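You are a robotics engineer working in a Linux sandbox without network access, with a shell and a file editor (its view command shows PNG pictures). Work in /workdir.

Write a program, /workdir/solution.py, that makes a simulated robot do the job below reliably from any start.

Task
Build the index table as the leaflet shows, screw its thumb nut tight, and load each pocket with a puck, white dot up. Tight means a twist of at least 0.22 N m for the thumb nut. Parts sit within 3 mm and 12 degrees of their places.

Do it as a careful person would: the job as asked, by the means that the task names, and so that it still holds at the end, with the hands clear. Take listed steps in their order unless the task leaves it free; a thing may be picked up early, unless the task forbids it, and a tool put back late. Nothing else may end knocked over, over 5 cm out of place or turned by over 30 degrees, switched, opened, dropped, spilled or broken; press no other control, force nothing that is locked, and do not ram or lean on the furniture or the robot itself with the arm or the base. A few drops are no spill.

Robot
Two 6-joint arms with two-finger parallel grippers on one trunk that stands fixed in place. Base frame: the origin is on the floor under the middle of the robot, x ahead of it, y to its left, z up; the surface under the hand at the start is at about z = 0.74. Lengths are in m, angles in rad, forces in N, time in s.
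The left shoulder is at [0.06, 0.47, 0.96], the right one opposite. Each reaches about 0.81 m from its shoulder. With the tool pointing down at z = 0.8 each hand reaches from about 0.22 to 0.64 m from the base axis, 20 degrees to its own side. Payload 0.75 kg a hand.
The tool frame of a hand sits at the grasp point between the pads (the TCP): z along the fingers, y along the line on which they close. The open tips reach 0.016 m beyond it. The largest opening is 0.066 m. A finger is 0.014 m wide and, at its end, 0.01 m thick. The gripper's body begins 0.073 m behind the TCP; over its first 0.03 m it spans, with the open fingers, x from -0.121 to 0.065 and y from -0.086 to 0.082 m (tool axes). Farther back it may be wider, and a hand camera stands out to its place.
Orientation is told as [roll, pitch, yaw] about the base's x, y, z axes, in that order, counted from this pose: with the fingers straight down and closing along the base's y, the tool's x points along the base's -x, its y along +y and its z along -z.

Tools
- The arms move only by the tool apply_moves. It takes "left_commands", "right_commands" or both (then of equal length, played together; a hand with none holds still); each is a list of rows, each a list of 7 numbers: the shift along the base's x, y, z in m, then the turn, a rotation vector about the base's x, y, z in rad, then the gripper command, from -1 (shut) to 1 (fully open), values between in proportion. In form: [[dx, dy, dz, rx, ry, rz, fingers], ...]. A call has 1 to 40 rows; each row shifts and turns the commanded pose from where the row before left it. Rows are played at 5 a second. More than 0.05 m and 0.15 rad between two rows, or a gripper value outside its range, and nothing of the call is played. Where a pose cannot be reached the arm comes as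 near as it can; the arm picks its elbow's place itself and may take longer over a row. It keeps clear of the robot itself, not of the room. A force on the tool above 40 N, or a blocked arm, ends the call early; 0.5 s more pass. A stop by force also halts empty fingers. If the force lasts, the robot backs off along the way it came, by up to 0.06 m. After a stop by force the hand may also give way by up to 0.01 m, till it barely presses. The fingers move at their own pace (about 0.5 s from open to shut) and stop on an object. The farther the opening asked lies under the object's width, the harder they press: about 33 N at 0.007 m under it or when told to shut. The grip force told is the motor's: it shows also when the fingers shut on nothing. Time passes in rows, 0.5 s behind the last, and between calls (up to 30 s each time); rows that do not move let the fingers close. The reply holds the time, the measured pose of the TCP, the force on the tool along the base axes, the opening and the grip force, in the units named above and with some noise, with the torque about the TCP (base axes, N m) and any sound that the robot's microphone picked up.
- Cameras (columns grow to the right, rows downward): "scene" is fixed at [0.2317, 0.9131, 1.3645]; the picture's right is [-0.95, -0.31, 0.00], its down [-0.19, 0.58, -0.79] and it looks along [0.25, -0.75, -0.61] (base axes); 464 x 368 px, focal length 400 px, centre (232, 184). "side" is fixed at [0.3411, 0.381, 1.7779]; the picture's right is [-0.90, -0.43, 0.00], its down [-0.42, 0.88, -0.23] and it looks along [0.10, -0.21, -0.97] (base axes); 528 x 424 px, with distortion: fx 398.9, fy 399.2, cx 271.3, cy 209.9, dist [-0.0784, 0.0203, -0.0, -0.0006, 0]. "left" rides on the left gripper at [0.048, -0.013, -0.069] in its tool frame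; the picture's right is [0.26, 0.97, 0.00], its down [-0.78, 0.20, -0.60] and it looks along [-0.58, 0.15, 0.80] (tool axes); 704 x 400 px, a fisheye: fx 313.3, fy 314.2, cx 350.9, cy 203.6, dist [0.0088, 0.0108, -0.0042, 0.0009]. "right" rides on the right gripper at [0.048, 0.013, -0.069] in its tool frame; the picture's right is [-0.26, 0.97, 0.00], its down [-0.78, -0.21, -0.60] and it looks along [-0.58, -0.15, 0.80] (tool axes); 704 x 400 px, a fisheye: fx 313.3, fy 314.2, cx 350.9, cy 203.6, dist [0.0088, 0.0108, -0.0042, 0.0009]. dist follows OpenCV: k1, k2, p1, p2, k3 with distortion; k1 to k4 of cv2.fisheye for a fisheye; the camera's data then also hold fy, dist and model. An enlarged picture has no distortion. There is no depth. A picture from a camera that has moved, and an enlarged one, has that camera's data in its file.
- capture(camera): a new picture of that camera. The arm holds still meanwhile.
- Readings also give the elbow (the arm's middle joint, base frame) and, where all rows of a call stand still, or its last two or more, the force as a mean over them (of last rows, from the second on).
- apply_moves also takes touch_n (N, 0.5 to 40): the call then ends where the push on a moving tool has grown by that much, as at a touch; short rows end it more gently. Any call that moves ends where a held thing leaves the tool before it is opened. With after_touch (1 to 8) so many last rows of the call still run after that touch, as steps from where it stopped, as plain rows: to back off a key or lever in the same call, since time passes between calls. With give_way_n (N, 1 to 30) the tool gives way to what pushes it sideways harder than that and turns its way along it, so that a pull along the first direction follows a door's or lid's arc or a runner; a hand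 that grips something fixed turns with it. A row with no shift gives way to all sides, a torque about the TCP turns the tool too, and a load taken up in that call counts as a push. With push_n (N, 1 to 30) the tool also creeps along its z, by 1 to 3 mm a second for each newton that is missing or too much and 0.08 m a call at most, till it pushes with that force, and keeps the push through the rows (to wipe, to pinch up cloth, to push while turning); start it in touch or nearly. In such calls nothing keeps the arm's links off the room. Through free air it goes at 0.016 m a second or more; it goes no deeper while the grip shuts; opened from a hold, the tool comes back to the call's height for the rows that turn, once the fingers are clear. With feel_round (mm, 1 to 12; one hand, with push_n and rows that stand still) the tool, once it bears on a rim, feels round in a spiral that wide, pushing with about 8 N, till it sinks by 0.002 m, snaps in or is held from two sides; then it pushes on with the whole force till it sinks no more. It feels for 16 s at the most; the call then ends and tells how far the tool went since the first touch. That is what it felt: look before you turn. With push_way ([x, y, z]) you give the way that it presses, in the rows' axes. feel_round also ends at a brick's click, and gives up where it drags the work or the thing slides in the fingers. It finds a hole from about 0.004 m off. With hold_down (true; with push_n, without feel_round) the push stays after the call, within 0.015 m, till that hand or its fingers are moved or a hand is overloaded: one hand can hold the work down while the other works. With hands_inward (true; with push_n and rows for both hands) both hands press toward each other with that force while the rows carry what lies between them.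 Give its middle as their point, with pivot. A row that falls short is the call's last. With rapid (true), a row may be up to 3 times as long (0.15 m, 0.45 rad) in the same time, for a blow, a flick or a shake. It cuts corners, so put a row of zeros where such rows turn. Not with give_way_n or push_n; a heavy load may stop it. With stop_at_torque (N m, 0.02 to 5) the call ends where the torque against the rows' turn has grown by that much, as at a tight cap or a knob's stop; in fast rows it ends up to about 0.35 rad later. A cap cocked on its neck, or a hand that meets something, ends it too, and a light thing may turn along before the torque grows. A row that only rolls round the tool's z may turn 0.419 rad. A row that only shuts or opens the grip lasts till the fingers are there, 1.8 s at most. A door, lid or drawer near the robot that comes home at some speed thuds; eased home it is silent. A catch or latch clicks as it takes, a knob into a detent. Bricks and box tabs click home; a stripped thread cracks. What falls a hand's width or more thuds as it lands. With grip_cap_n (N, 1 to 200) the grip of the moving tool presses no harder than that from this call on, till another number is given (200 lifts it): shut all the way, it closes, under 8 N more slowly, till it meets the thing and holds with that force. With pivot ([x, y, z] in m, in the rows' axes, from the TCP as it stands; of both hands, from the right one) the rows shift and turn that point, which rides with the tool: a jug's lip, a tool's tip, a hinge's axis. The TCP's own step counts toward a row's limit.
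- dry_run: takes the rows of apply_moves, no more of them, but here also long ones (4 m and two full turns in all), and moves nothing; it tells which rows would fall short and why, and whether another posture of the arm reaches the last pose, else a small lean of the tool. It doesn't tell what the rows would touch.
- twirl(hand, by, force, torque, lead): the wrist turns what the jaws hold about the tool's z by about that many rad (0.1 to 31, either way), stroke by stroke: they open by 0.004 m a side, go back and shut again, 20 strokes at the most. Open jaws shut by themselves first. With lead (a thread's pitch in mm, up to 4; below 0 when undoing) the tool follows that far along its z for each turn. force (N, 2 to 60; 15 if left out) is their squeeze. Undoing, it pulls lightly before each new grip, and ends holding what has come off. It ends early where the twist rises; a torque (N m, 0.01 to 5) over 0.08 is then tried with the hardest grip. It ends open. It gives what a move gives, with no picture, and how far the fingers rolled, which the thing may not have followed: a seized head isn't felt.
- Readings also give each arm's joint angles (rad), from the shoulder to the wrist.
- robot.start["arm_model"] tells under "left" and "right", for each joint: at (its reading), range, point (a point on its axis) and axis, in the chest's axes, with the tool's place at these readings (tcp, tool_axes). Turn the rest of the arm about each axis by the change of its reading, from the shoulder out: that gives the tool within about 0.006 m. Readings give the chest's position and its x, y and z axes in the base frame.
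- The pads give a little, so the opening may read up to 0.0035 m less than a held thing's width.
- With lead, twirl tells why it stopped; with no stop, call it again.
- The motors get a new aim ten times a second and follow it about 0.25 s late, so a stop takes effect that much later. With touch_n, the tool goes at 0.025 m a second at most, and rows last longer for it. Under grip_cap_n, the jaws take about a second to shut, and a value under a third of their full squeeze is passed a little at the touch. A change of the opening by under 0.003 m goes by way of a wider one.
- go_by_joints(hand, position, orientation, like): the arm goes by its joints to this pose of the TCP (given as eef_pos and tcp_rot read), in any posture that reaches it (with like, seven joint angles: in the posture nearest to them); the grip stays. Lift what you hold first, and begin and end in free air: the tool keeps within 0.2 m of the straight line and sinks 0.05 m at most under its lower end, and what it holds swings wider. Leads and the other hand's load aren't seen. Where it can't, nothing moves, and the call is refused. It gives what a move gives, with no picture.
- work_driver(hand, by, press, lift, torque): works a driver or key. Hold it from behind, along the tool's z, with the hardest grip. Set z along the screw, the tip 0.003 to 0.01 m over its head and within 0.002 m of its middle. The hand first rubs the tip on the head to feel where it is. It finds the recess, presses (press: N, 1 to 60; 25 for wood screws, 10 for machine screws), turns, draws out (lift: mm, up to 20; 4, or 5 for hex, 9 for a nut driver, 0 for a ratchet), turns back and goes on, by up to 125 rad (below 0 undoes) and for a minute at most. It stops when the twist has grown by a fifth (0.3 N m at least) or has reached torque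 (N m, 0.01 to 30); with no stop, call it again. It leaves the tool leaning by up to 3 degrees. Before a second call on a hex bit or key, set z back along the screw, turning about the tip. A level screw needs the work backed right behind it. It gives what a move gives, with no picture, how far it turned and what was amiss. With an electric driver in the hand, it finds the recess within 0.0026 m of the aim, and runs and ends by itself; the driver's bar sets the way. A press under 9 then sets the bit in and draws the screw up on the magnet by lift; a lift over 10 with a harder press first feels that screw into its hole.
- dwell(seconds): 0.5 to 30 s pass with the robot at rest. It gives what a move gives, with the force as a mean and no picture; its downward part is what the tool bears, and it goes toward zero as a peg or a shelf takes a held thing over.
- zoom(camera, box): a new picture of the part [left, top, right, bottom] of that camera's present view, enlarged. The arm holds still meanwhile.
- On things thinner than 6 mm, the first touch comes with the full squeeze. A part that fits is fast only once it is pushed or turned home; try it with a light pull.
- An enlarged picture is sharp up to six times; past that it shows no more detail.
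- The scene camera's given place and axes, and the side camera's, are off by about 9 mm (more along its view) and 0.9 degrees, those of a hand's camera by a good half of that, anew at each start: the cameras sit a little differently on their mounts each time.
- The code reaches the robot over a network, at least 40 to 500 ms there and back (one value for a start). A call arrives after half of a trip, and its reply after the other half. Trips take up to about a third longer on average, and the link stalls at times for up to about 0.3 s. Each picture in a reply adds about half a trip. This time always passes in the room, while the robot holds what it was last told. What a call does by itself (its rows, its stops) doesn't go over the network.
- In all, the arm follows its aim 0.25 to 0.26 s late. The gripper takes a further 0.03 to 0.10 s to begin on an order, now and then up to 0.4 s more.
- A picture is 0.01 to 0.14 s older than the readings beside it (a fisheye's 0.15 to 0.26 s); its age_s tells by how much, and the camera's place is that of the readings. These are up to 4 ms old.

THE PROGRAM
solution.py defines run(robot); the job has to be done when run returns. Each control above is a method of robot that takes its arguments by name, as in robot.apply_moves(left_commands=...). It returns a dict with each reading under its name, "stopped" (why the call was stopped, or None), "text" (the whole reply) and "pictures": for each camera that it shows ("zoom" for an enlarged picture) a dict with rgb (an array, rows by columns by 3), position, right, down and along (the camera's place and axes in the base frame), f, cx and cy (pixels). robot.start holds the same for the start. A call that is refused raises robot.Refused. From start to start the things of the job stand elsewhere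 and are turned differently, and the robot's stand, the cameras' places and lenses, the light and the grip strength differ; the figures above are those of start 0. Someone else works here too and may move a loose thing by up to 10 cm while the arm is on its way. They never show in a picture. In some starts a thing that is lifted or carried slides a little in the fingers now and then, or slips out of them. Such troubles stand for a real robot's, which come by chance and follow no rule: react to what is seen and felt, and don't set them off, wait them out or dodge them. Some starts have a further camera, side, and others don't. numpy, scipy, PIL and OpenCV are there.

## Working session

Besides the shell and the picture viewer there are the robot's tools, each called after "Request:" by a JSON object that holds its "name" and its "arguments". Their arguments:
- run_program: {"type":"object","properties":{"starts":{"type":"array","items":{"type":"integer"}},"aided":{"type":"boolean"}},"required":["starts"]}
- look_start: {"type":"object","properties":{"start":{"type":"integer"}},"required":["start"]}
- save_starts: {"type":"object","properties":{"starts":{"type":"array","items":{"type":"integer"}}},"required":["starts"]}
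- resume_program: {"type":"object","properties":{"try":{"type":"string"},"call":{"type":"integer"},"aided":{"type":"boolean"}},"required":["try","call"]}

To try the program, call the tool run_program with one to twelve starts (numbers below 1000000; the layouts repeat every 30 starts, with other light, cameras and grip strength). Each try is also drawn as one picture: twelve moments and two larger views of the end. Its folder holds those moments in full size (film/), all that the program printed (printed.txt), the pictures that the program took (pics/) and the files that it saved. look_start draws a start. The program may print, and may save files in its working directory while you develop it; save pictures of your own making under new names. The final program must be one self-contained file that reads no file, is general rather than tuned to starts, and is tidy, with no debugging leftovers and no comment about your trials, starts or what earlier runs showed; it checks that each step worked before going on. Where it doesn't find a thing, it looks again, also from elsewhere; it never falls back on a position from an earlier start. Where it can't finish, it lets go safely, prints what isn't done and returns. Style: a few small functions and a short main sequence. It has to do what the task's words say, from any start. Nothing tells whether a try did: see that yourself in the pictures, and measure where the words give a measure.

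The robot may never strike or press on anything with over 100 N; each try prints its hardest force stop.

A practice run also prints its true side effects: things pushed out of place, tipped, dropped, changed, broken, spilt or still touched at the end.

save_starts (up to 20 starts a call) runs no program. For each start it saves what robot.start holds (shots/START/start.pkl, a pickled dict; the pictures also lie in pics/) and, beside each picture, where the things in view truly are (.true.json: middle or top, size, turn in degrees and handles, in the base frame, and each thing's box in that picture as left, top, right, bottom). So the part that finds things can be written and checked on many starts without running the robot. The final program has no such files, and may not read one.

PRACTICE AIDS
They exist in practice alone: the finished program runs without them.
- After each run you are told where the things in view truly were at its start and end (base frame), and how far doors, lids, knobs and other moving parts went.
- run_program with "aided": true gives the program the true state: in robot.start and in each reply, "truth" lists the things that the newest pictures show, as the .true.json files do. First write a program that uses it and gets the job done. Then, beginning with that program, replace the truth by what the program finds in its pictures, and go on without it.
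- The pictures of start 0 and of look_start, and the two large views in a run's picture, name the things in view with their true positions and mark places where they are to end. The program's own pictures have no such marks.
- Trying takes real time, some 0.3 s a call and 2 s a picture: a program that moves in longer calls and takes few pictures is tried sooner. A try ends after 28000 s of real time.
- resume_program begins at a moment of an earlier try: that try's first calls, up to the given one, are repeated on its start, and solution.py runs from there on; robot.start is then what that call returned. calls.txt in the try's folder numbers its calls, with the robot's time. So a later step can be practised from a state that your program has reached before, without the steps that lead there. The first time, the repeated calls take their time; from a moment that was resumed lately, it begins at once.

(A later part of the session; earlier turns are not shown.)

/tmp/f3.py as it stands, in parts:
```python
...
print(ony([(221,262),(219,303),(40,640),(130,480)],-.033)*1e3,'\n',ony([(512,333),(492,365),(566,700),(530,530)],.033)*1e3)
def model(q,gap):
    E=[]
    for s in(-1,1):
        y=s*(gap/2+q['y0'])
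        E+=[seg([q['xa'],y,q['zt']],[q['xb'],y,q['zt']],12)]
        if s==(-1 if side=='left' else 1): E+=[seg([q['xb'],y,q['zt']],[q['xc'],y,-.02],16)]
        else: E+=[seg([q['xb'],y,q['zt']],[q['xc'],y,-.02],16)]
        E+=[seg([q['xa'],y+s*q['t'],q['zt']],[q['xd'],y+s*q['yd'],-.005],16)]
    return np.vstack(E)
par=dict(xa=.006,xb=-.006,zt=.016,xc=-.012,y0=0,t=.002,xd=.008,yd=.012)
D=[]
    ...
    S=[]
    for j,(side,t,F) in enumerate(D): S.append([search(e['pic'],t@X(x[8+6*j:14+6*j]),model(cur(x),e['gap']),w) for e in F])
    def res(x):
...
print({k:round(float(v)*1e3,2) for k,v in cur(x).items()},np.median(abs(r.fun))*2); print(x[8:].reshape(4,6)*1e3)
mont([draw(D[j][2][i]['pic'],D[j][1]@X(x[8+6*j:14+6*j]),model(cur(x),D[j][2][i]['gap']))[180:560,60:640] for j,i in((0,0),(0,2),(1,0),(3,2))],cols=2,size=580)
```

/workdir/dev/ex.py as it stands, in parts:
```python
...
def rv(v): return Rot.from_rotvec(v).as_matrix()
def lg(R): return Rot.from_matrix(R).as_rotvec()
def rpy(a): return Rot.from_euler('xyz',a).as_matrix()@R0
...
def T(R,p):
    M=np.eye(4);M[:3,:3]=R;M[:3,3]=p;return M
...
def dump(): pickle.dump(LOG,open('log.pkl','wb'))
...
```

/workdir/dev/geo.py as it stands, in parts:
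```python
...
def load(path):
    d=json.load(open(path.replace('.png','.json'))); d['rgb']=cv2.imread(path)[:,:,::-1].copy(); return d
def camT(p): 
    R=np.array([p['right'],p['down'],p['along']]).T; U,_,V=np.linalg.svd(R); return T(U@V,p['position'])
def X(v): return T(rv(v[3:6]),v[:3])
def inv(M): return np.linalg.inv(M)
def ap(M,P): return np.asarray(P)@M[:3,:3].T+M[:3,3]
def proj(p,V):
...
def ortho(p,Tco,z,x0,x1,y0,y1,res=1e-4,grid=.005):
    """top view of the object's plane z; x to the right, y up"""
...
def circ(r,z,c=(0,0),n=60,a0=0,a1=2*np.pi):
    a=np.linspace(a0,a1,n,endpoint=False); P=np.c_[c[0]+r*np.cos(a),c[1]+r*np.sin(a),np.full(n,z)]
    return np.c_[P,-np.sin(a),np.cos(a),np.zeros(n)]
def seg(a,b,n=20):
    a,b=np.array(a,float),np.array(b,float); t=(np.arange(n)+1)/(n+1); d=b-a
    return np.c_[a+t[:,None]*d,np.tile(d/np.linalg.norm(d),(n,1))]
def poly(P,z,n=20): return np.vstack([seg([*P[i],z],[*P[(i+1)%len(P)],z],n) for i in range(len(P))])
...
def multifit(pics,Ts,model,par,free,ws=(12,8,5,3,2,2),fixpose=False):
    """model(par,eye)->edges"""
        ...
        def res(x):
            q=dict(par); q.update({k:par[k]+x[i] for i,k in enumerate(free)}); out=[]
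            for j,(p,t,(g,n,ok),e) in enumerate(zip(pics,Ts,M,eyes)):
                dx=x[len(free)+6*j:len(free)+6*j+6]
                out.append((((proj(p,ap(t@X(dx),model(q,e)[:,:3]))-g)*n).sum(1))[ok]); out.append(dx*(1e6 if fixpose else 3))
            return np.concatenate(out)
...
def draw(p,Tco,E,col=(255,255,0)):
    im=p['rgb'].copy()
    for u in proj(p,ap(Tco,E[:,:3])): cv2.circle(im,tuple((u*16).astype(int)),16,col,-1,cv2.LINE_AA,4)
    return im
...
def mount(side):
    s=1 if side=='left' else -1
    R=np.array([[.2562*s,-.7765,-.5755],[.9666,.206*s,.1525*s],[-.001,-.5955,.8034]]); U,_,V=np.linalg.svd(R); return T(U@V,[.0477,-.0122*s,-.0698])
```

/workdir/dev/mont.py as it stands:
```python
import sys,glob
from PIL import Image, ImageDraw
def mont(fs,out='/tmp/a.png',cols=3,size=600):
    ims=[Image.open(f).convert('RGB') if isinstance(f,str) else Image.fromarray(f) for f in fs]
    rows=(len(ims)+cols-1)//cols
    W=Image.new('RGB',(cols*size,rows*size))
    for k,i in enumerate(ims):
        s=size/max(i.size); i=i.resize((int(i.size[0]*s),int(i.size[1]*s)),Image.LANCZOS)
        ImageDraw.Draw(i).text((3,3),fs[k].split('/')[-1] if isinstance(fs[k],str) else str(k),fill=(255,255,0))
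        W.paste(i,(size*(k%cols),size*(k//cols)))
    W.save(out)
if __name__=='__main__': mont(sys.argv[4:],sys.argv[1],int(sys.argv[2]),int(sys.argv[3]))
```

View /tmp/a.png

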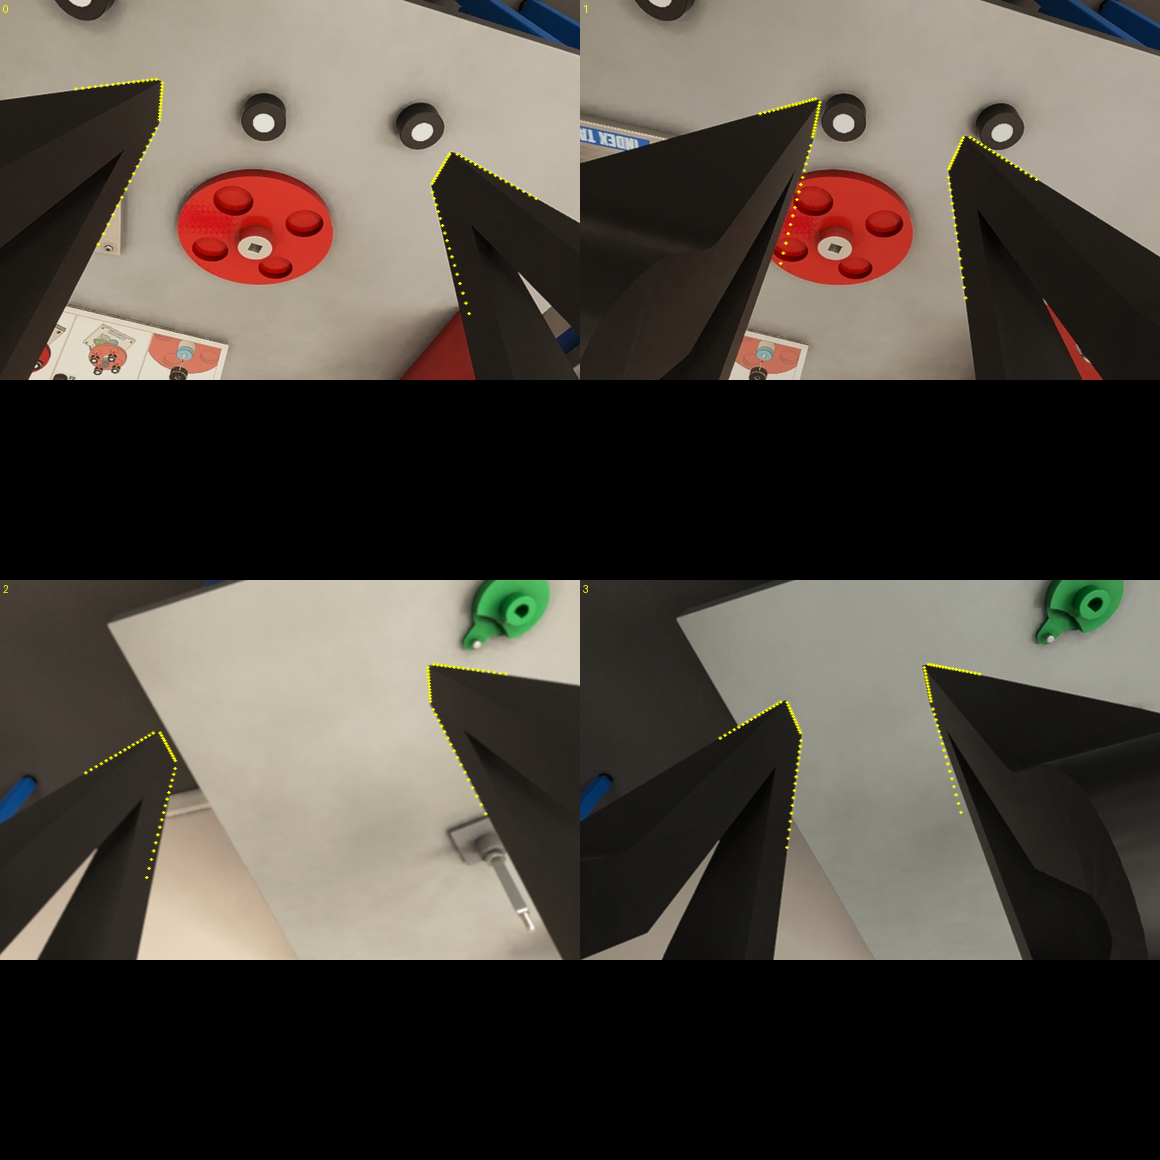

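```bash
cd /workdir; python3 - <<'E'
s=open('/tmp/f3.py').read()
a=s.index('def model'); b=s.index('D=[]')
s=s[:a]+'''def model(q,gap):
    E=[]
    for s in(-1,1):
        y=s*(gap/2+q['y0'])
        E+=[seg([q['xa'],y,q['zt']],[q['xb'],y,q['zt']+q['dz']],12)]
        E+=[seg([q['xb'],y,q['zt']+q['dz']],[q['xc'],y+s*q['yc'],-.02],16)]
        E+=[seg([q['xa'],y+s*q['t'],q['zt']],[q['xd'],y+s*q['yd'],-.005],16)]
    return np.vstack(E)
par=dict(xa=.008,xb=-.003,zt=.016,xc=-.008,y0=0,t=.001,xd=.012,yd=.009,yc=0,dz=0)
'''+s[b:]
s=s.replace('8+6*j:14+6*j','10+6*j:16+6*j').replace('x[8:]','x[10:]').replace("[180:560,60:640]","[200:490,60:640]").replace("cols=2,size=580)","cols=4,size=450)")
open('/tmp/f3.py','w').write(s)
E
python3 /tmp/f3.py | tail -5
```

```text
{'xa': 8.05, 'xb': -1.77, 'zt': 15.13, 'xc': -14.47, 'y0': -0.02, 't': 2.0, 'xd': 12.12, 'yd': 10.73, 'yc': 3.52, 'dz': -0.0} 0.21886080030106073
[[ 0.4163  0.3796  1.1632 -1.2066 -0.039   1.6154]
 [-0.2948 -0.0003 -1.0115  0.0861 -0.1666 -0.0094]
 [ 0.1742  0.373   0.0717  0.0659  0.1379 -0.4864]
 [-0.2405  0.4275 -0.0767  0.1677  0.0667 -1.6499]]
```

```bash
cd /workdir; cat > /tmp/b3.py <<'E'
import sys; sys.path.insert(0,'/workdir/dev')
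from geo import *
import glob
ims=[];res={}
for s in range(20):
    d=pickle.load(open(f'shots/{s}/start.pkl','rb')); best=None
    th={}
    for f in glob.glob(f'shots/{s}/pics/*.true.json'):
        for t in json.load(open(f))['things']: th[(t['name'],tuple(t['centre']))]=t
    for cam in('side','scene'):
        p=d['pictures'][cam]; tr=[t for t in json.load(open(f'shots/{s}/pics/000_{cam}.true.json'))['things'] if t['name'] not in('spindle','peg board','leaflet')]
        C=camT(p); f=lambda x:np.r_[(proj(p,ap(inv(C@X(x)),[t['centre'] for t in tr]))-[[(t['box'][0]+t['box'][2])/2,(t['box'][1]+t['box'][3])/2] for t in tr]).ravel(),x*100]
        C=C@X(least_squares(f,np.zeros(6),loss='cauchy').x)
        def mask(z):
            im=ortho(p,inv(C),z,.3,.72,-.2,.5,1e-3,0); h=cv2.cvtColor(im,cv2.COLOR_RGB2HSV); return im,h
        im,h=mask(.77); m=((h[...,0]>92)&(h[...,0]<106)&(h[...,1]>120)&(h[...,2]>40)).astype(np.uint8)
        n,l,st,c=cv2.connectedComponentsWithStats(cv2.morphologyEx(m,cv2.MORPH_CLOSE,np.ones((7,7))))
        if n>1:
            k=1+st[1:,4].argmax()
            if best is None or (best[0]<1400 and st[k,4]>best[0]): best=st[k,4],np.array([.3+c[k,0]/1e3,.5-c[k,1]/1e3]),cam
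        if cam=='side': ims.append(np.rot90(ortho(p,inv(C),.75,.15,.9,-.45,.75,2.5e-3,0)).copy())
    b=best[1]; sp=[t for t in th.values() if t['name']=='spindle'][0]; pb=[t for t in th.values() if t['name']=='peg board'][0]
    print(s,best[0],best[2],b.round(3),'L %.3f R %.3f'%(np.hypot(b[0]-.06,b[1]-.47),np.hypot(b[0]-.06,b[1]+.47)),'spindle L %.3f R %.3f'%(np.hypot(sp['centre'][0]-.06,sp['centre'][1]-.47),np.hypot(sp['centre'][0]-.06,sp['centre'][1]+.47)),sp['yaw'],pb['yaw'],[(t['name'],t['foot_top_z'],t['tilt']) for t in th.values() if t['tilt']>0 or (t['foot_top_z'][0]>.741 and t['name']!='spindle')])
    res[s]=dict(base=b,things=list(th.values()))
pickle.dump(res,open('dev/layouts.pkl','wb'))
W=np.vstack([np.hstack(ims[4*i:4*i+4]) for i in range(5)]); cv2.imwrite('/tmp/a.png',W[...,::-1])
E
python3 /tmp/b3.py
```

```text
Traceback (most recent call last):
  File "/tmp/b3.py", line 13, in <module>
    C=C@X(least_squares(f,np.zeros(6),loss='cauchy').x)
          ~~~~~~~~~~~~~^^^^^^^^^^^^^^^^^^^^^^^^^^^^^
  File "/tmp/b3.py", line 12, in <lambda>
    C=camT(p); f=lambda x:np.r_[(proj(p,ap(inv(C@X(x)),[t['centre'] for t in tr]))-[[(t['box'][0]+t['box'][2])/2,(t['box'][1]+t['box'][3])/2] for t in tr]).ravel(),x*100]
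                                                                                      ~^^^^^^^
KeyError: 'box'
```

View /tmp/a.png

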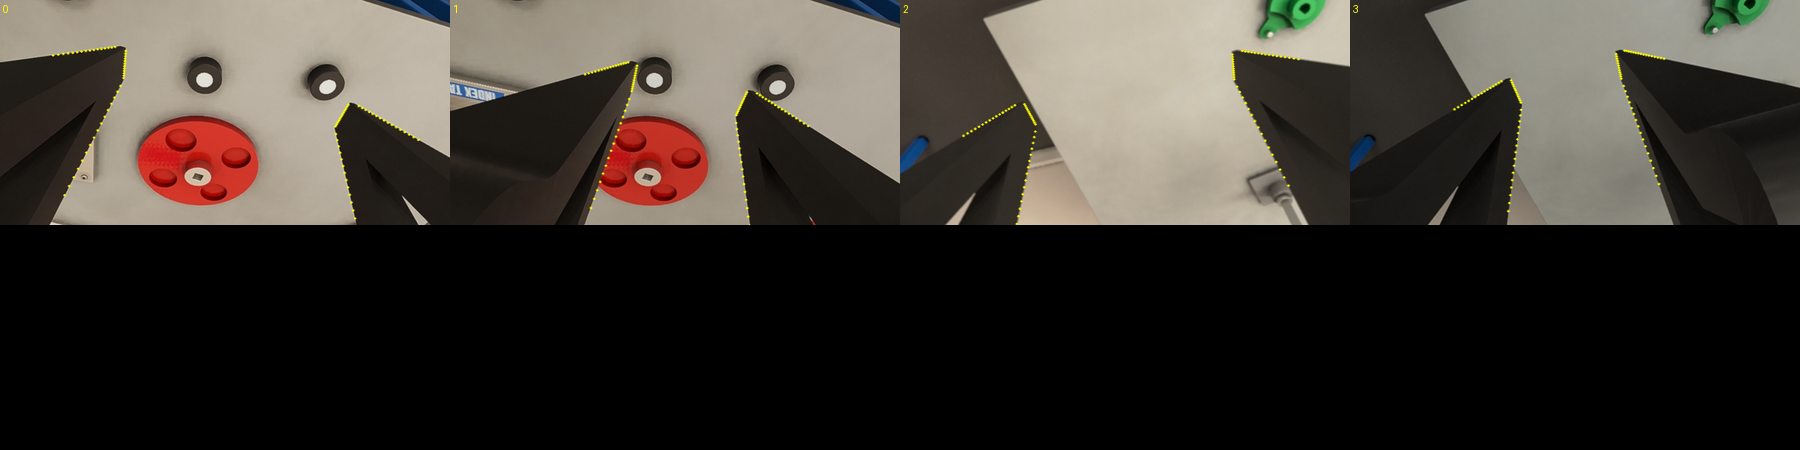

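```bash
cd /workdir; sed -i "s/ if t\['name'\] not in('spindle'/ if 'box' in t and t['name'] not in('spindle'/" /tmp/b3.py; python3 /tmp/b3.py
```

```text
0 1742 side [0.557 0.213] L 0.559 R 0.845 spindle L 0.863 R 0.665 -74.0 -74.0 [('ball bearing', [0.752, 0.763], 0)]
1 2431 scene [0.507 0.065] L 0.603 R 0.697 spindle L 0.893 R 0.533 -90.0 -90.0 []
2 1796 side [0.455 0.012] L 0.605 R 0.624 spindle L 0.888 R 0.460 -97.0 -97.0 []
3 1754 side [0.506 0.166] L 0.539 R 0.776 spindle L 0.870 R 0.638 -54.0 -54.0 []
4 1996 scene [0.454 0.217] L 0.468 R 0.792 spindle L 0.700 R 0.616 -110.0 -110.0 []
5 1787 side [0.507 0.065] L 0.603 R 0.697 spindle L 0.848 R 0.455 -125.0 -125.0 [('geneva cross', [0.739, 0.765], 2), ('clamp washer', [0.756, 0.764], 0)]
6 1867 side [0.455 0.316] L 0.424 R 0.880 spindle L 0.640 R 0.637 -94.0 -94.0 []
7 1815 side [0.456 0.115] L 0.531 R 0.707 spindle L 0.836 R 0.546 -80.0 -80.0 [('ball bearing', [0.738, 0.768], 29)]
8 1537 side [0.505 0.162] L 0.541 R 0.773 spindle L 0.865 R 0.634 -75.0 -75.0 []
9 2455 scene [0.504 0.317] L 0.470 R 0.904 spindle L 0.710 R 0.733 -56.0 -56.0 [('ball bearing', [0.739, 0.762], 18)]
10 1647 side [0.454 0.164] L 0.498 R 0.747 spindle L 0.786 R 0.482 -88.0 -88.0 []
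11 2674 scene [0.455 0.217] L 0.469 R 0.792 spindle L 0.693 R 0.591 -92.0 -92.0 [('ball bearing', [0.752, 0.763], 0)]
12 1652 side [0.457 0.212] L 0.473 R 0.789 spindle L 0.729 R 0.564 -96.0 -96.0 []
13 1804 side [0.456 0.165] L 0.500 R 0.748 spindle L 0.789 R 0.584 -91.0 -91.0 [('clamp washer', [0.752, 0.76], 0)]
14 2600 scene [0.504 0.217] L 0.511 R 0.818 spindle L 0.779 R 0.703 -93.0 -93.0 [('clamp washer', [0.738, 0.758], 16)]
15 1629 side [0.51  0.112] L 0.575 R 0.736 spindle L 0.883 R 0.628 -92.0 -92.0 []
16 1577 side [0.508 0.066] L 0.603 R 0.699 spindle L 0.889 R 0.505 -91.0 -91.0 []
17 1980 side [0.455 0.016] L 0.601 R 0.626 spindle L 0.917 R 0.479 -89.0 -89.0 []
18 1751 side [0.456 0.117] L 0.530 R 0.708 spindle L 0.868 R 0.590 -80.0 -80.0 []
19 1934 side [0.504 0.116] L 0.568 R 0.736 spindle L 0.784 R 0.491 -116.0 -116.0 [('ball bearing', [0.752, 0.763], 0)]
```

View /tmp/a.png

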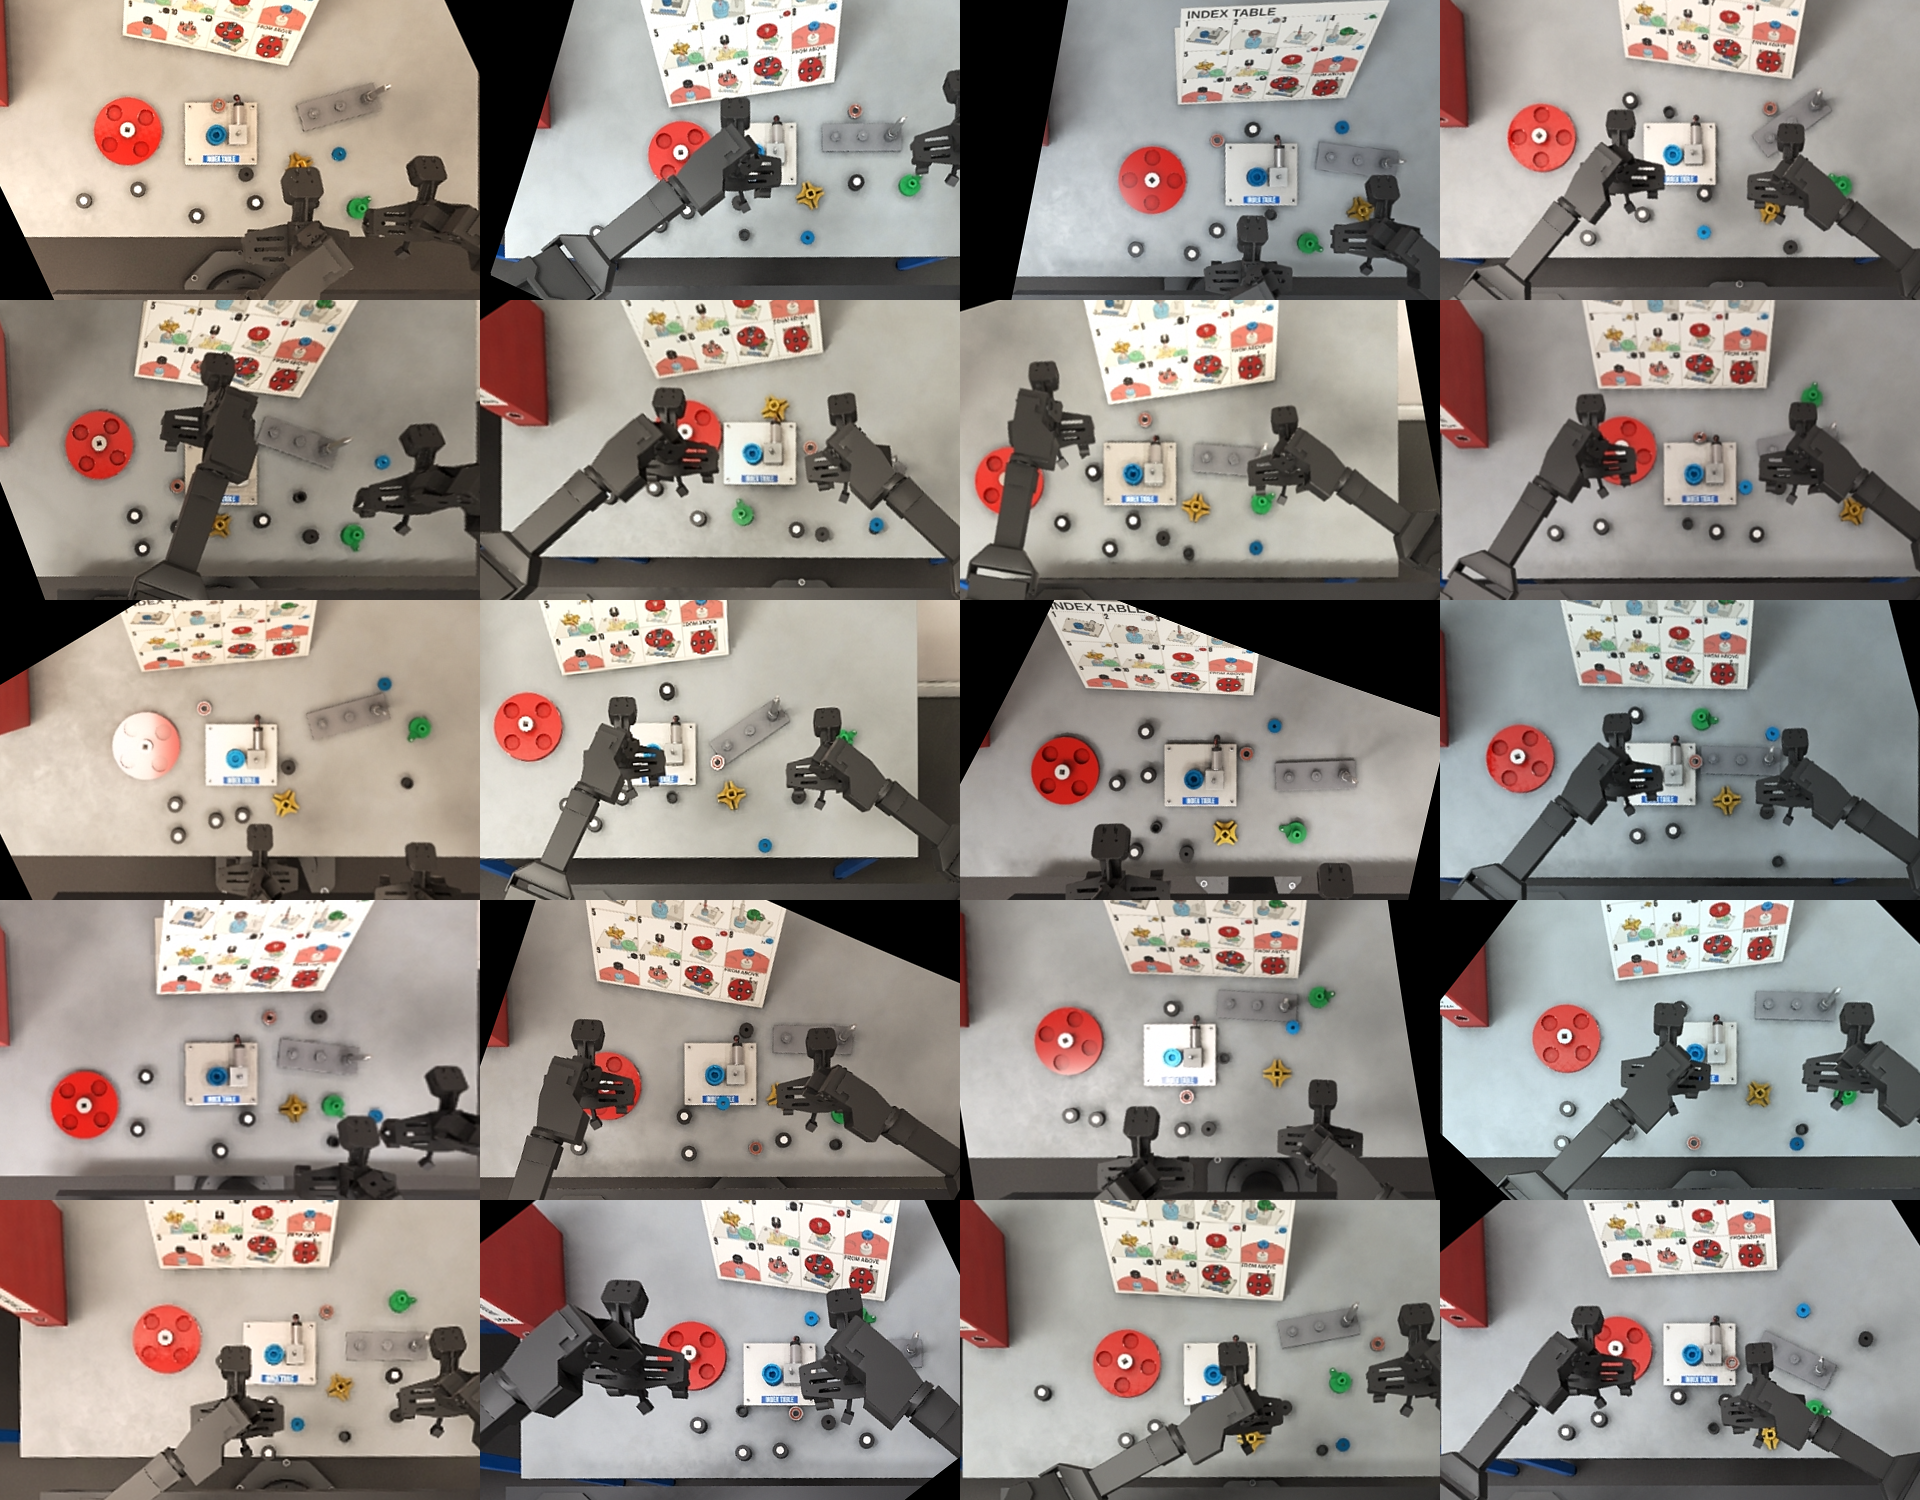

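```bash
cd /workdir; cat > /tmp/s1.py <<'E'
import sys; sys.path.insert(0,'/workdir/dev')
from geo import *
for s in range(0,20,3):
    d=pickle.load(open(f'shots/{s}/start.pkl','rb'))
    for side in('left','right'):
        p=d['pictures'][side]; M=inv(mount(side))@inv(T(rpy(d[side+'_tcp_rot']),d[side+'_eef_pos']))@camT(p); print(s,side,(M[:3,3]*1e3).round(1),(lg(M[:3,:3])*1e3).round(1),p['f'],p['cx'],p['cy'],p['dist'],p['rgb'].shape,d['arm_model'][side]['point'][1],end=' | ' if side=='left' else '\n') if side=='left' else print(p['f'])
D='runs/005_start0/pics/'
P=[load(D+n+'_zoom.png') for n in('127','131','145')]; s=704/550
obs=[np.array([(53,166),(441,201),(107,414),(249,262)]),np.array([(49,234),(433,231),(136,497),(243,296)]),np.array([(137,50),(np.nan,np.nan),(282,432),(415,151)])]
B=T(rv([0,0,np.radians(-74)]),[.63,-.096,.74])
def model(q,eye):
    x=q['x']; E=[poly([(-.1,-.035),(.1,-.035),(.1,.035),(-.1,.035)],q['zb'],30)]
    a=np.arctan2(eye[1],eye[0]-x)
    for r,z0,z1 in((q['rs'],.01,q['zs']-.002),(q['rt'],.102,.117)):
        for sg in(-1,1): c=np.array([x+r*np.cos(a+sg*1.5),r*np.sin(a+sg*1.5)]); E.append(seg([*c,z0],[*c,z1],10))
    for sx in(-1,1):E.append(seg([x+sx*q['h'],-q['h'],.04],[x+sx*q['h'],-q['h'],q['zq']],20))
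    E+=[circ(q['rc'],q['zc'],(x,0),20,a-2,a+2),circ(q['rs'],q['zs'],(x,0),20,a-1.5,a+1.5),seg([x-.005,-q['h'],q['zq']],[x+.005,-q['h'],q['zq']],8),circ(.003,q['zt'],(x,0),8,a+2,a+4.3)]
    return np.vstack(E)
par=dict(x=.0675,zb=.007,rs=.014,zs=.028,rt=.004,h=.006,zq=.098,rc=.0105,zc=.035,zt=.119)
Ts=[]
for p,o in zip(P,obs):
    t=inv(camT(p))@B; Q=np.array([(.1,-.035,0.002),(-.1,-.035,.002),(.0675,0,.119),(0,0,.022)])
    r=least_squares(lambda x:np.r_[np.nan_to_num(proj(p,ap(t@X(x),Q))-o*s).ravel(),x*[100,100,100,30,30,30]],np.zeros(6)); Ts.append(t@X(r.x))
Ts,par=multifit(P,Ts,model,par,[],ws=(10,6))
Ts,par=multifit(P,Ts,model,par,[k for k in par if k!='zt'],ws=(8,6,4,3,3))
def side_view(p,t,x,y,z0,z1,w=.02):
    e=inv(t)[:3,3]; a=np.arctan2(e[1]-y,e[0]-x); F=T(rv([0,0,a+np.pi/2])@rv([np.pi/2,0,0]),[x,y,0]); return ortho(p,t@F,0,-w,w,z0,z1,1.5e-4,.005)
mont([draw(P[2],Ts[2],model(par,inv(Ts[2])[:3,3]),(255,0,0)),side_view(P[2],Ts[2],par['x'],0,0,.125)],cols=2,size=800)
E
python3 /tmp/s1.py | sed 's/np.float64//g'
```

```text
0 left [-0.2  0.8  0. ] [0.9 0.3 1.3] 313.3 350.9 203.6 [ 0.0088  0.0108 -0.0042  0.0009] (400, 704, 3) [0.06, 0.47, 0.0] | 313.3
3 left [-0.2 -0.8 -0.6] [-2.9  0.6  1.4] 313.3 350.9 203.6 [ 0.0088  0.0108 -0.0042  0.0009] (400, 704, 3) [0.06, 0.47, 0.0] | 313.3
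6 left [-0.8  0.3  0. ] [-1.5 -1.7  0.2] 313.3 350.9 203.6 [ 0.0088  0.0108 -0.0042  0.0009] (400, 704, 3) [0.06, 0.47, 0.0] | 313.3
9 left [-0.9  0.1 -0.2] [-0.3 -0.9 -0.3] 313.3 350.9 203.6 [ 0.0088  0.0108 -0.0042  0.0009] (400, 704, 3) [0.06, 0.47, 0.0] | 313.3
12 left [-0.9 -0.6 -0.5] [-0.1  0.7 -1.6] 313.3 350.9 203.6 [ 0.0088  0.0108 -0.0042  0.0009] (400, 704, 3) [0.06, 0.47, 0.0] | 313.3
15 left [-0.3 -0.3 -0.6] [ 0.6 -0.2  2.2] 313.3 350.9 203.6 [ 0.0088  0.0108 -0.0042  0.0009] (400, 704, 3) [0.06, 0.47, 0.0] | 313.3
18 left [ 0.4 -0.5 -0.5] [ 0.   0.4 -1.7] 313.3 350.9 203.6 [ 0.0088  0.0108 -0.0042  0.0009] (400, 704, 3) [0.06, 0.47, 0.0] | 313.3
med res 0.4656033770680475 {'x': 67.5, 'zb': 7.0, 'rs': 14.0, 'zs': 28.0, 'rt': 4.0, 'h': 6.0, 'zq': 98.0, 'rc': 10.5, 'zc': 35.0, 'zt': 119.0}
med res 0.2812945480150472 {'x': (67.17), 'zb': (5.21), 'rs': (14.04), 'zs': (26.67), 'rt': (3.37), 'h': (6.05), 'zq': (100.65), 'rc': (10.58), 'zc': (36.14), 'zt': 119.0}
```

View /tmp/a.png

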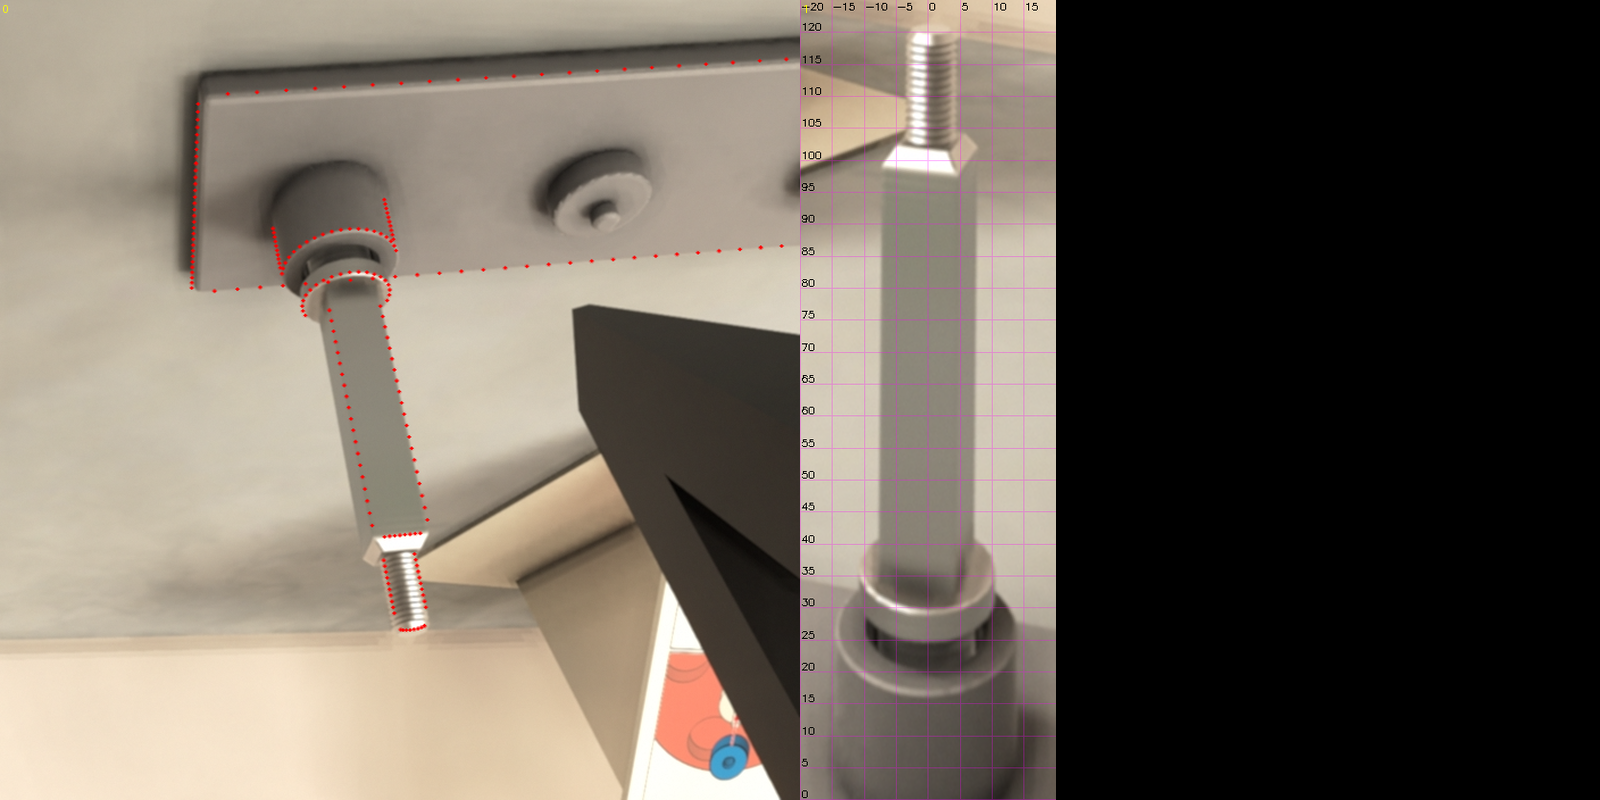

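```bash
cd /workdir; ls; ls dev runs; wc -l dev/*.py; cat dev/ex.py
```

```text
dev
pics
runs
shots
solution.py
start0
dev:
__pycache__
ex.py
geo.py
layouts.pkl
mont.py

runs:
001_start0
003_start0
004_start0
005_start0
006_start0
006_start30
007_start1
007_start7
   60 dev/ex.py
  112 dev/geo.py
   12 dev/mont.py
  184 total
"""exploration helpers"""
import numpy as np, time, pickle
from scipy.spatial.transform import Rotation as Rot
np.set_printoptions(precision=4,suppress=True,linewidth=170)
R0=np.diag([-1.,1,-1])
def rv(v): return Rot.from_rotvec(v).as_matrix()
def lg(R): return Rot.from_matrix(R).as_rotvec()
def rpy(a): return Rot.from_euler('xyz',a).as_matrix()@R0
def ori(az,tilt): return rv([0,0,az])@rv([0,-tilt,0])@R0
def T(R,p):
    M=np.eye(4);M[:3,:3]=R;M[:3,3]=p;return M
CAM={'left':np.array([.048,-.013,-.069]),'right':np.array([.048,.013,-.069])}
LOG=[]
class Arm:
    def __init__(s,robot,side):
        s.robot,s.side=robot,side; s.take(robot.start); s.cp,s.cR=s.p.copy(),s.R.copy(); s.g=1
        s.sh=np.array([.06,.47 if side=='left' else -.47,.96])
    def take(s,r):
        s.r=r; s.p=np.array(r[s.side+'_eef_pos']); s.R=rpy(r[s.side+'_tcp_rot']); s.q=np.array(r[s.side+'_joint angles']); s.f=np.array(r[s.side+'_contact_force']); s.gap=r[s.side+'_finger_gap']
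    def rows(s,rows,**k):
        r=s.robot.apply_moves(**{s.side+'_commands':[list(map(float,x)) for x in rows]},**k); s.take(r)
        for x in rows: s.cp=s.cp+x[:3]; s.cR=rv(x[3:6])@s.cR
        LOG.append(dict(kind='move',side=s.side,cp=s.cp.copy(),cR=s.cR.copy(),r={k:v for k,v in r.items() if k not in('pictures',)}))
        if r['stopped']: print('STOP',r['stopped'])
        return r
    def go(s,p,R=None,g=None,step=.03,hold=0,**k):
        if R is None:R=s.cR
        if g is not None:s.g=g
        d=np.array(p)-s.cp; w=lg(R@s.cR.T); n=int(max(np.linalg.norm(d)/step,np.linalg.norm(w)/.12))+1
        return s.rows([np.r_[d/n,w/n,s.g]]*n+[np.r_[np.zeros(6),s.g]]*hold,**k)
    def az(s,p): return np.arctan2(p[1]-s.sh[1],p[0]-s.sh[0])
    def snap(s,P=None,half=.04,tag=''):
        if P is None: pic=s.robot.capture(camera=s.side)['pictures'][s.side]
        else:
            c=s.p+s.R@CAM[s.side]; sg=1 if s.side=='left' else -1
            A=np.array([[.26*sg,.97,0],[-.78,.2*sg,-.6],[-.58,.15*sg,.8]])@s.R.T
            v=A@(np.array(P)-c); th=np.arctan2(np.hypot(v[0],v[1]),v[2]); u=v[:2]/np.hypot(v[0],v[1])*th*315+[351,204]
            h=min(half/np.linalg.norm(v)*315,199); u=np.clip(u,[h,h],[704-h,400-h])
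            pic=s.robot.zoom(camera=s.side,box=[int(u[0]-h),int(u[1]-h),int(u[0]+h),int(u[1]+h)])['pictures']['zoom']
        LOG.append(dict(kind='pic',side=s.side,tag=tag,pic=pic,p=s.p,R=s.R,q=s.q,cp=s.cp.copy(),cR=s.cR.copy(),gap=s.gap))
        return pic
def dump(): pickle.dump(LOG,open('log.pkl','wb'))
class Kin:
    def __init__(s,m,chest=(0,0,.96)):
        k=[0,1,3,4,5,6]; s.q0=np.array(m['at'])[k]; s.pt=np.array(m['point'])[k]+chest; a=np.array(m['axis'])[k]; s.ax=a/np.linalg.norm(a,axis=1,keepdims=True); s.rng=np.array(m['range'])[k]
        U,_,V=np.linalg.svd(np.array(m['tool_axes']).T); s.M=T(U@V,np.array(m['tcp'])+chest)
    def fk(s,q,jac=False):
        A=np.eye(4); P=[];W=[]
        for d,p,a in zip(q-s.q0,s.pt,s.ax):
            P.append(A[:3,:3]@p+A[:3,3]); W.append(A[:3,:3]@a); R=rv(a*d); A=A@T(R,p-R@p)
        M=A@s.M
        if jac: W=np.array(W); return M,np.vstack([np.cross(W,M[:3,3]-P).T,W.T]),np.array(P),W
        return M
    def ik(s,G,q):
        q=q.copy()
        for _ in range(30):
            M,J,_,_=s.fk(q,True); e=np.r_[G[:3,3]-M[:3,3],lg(G[:3,:3]@M[:3,:3].T)]
            if abs(e).max()<1e-6: break
            d=np.linalg.solve(J.T@J+1e-6*np.eye(6),J.T@e); q+=d*min(1,.4/abs(d).max())
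        return q,abs(e).max()<1e-4 and (q>s.rng[:,0]+.03).all() and (q<s.rng[:,1]-.03).all()
```

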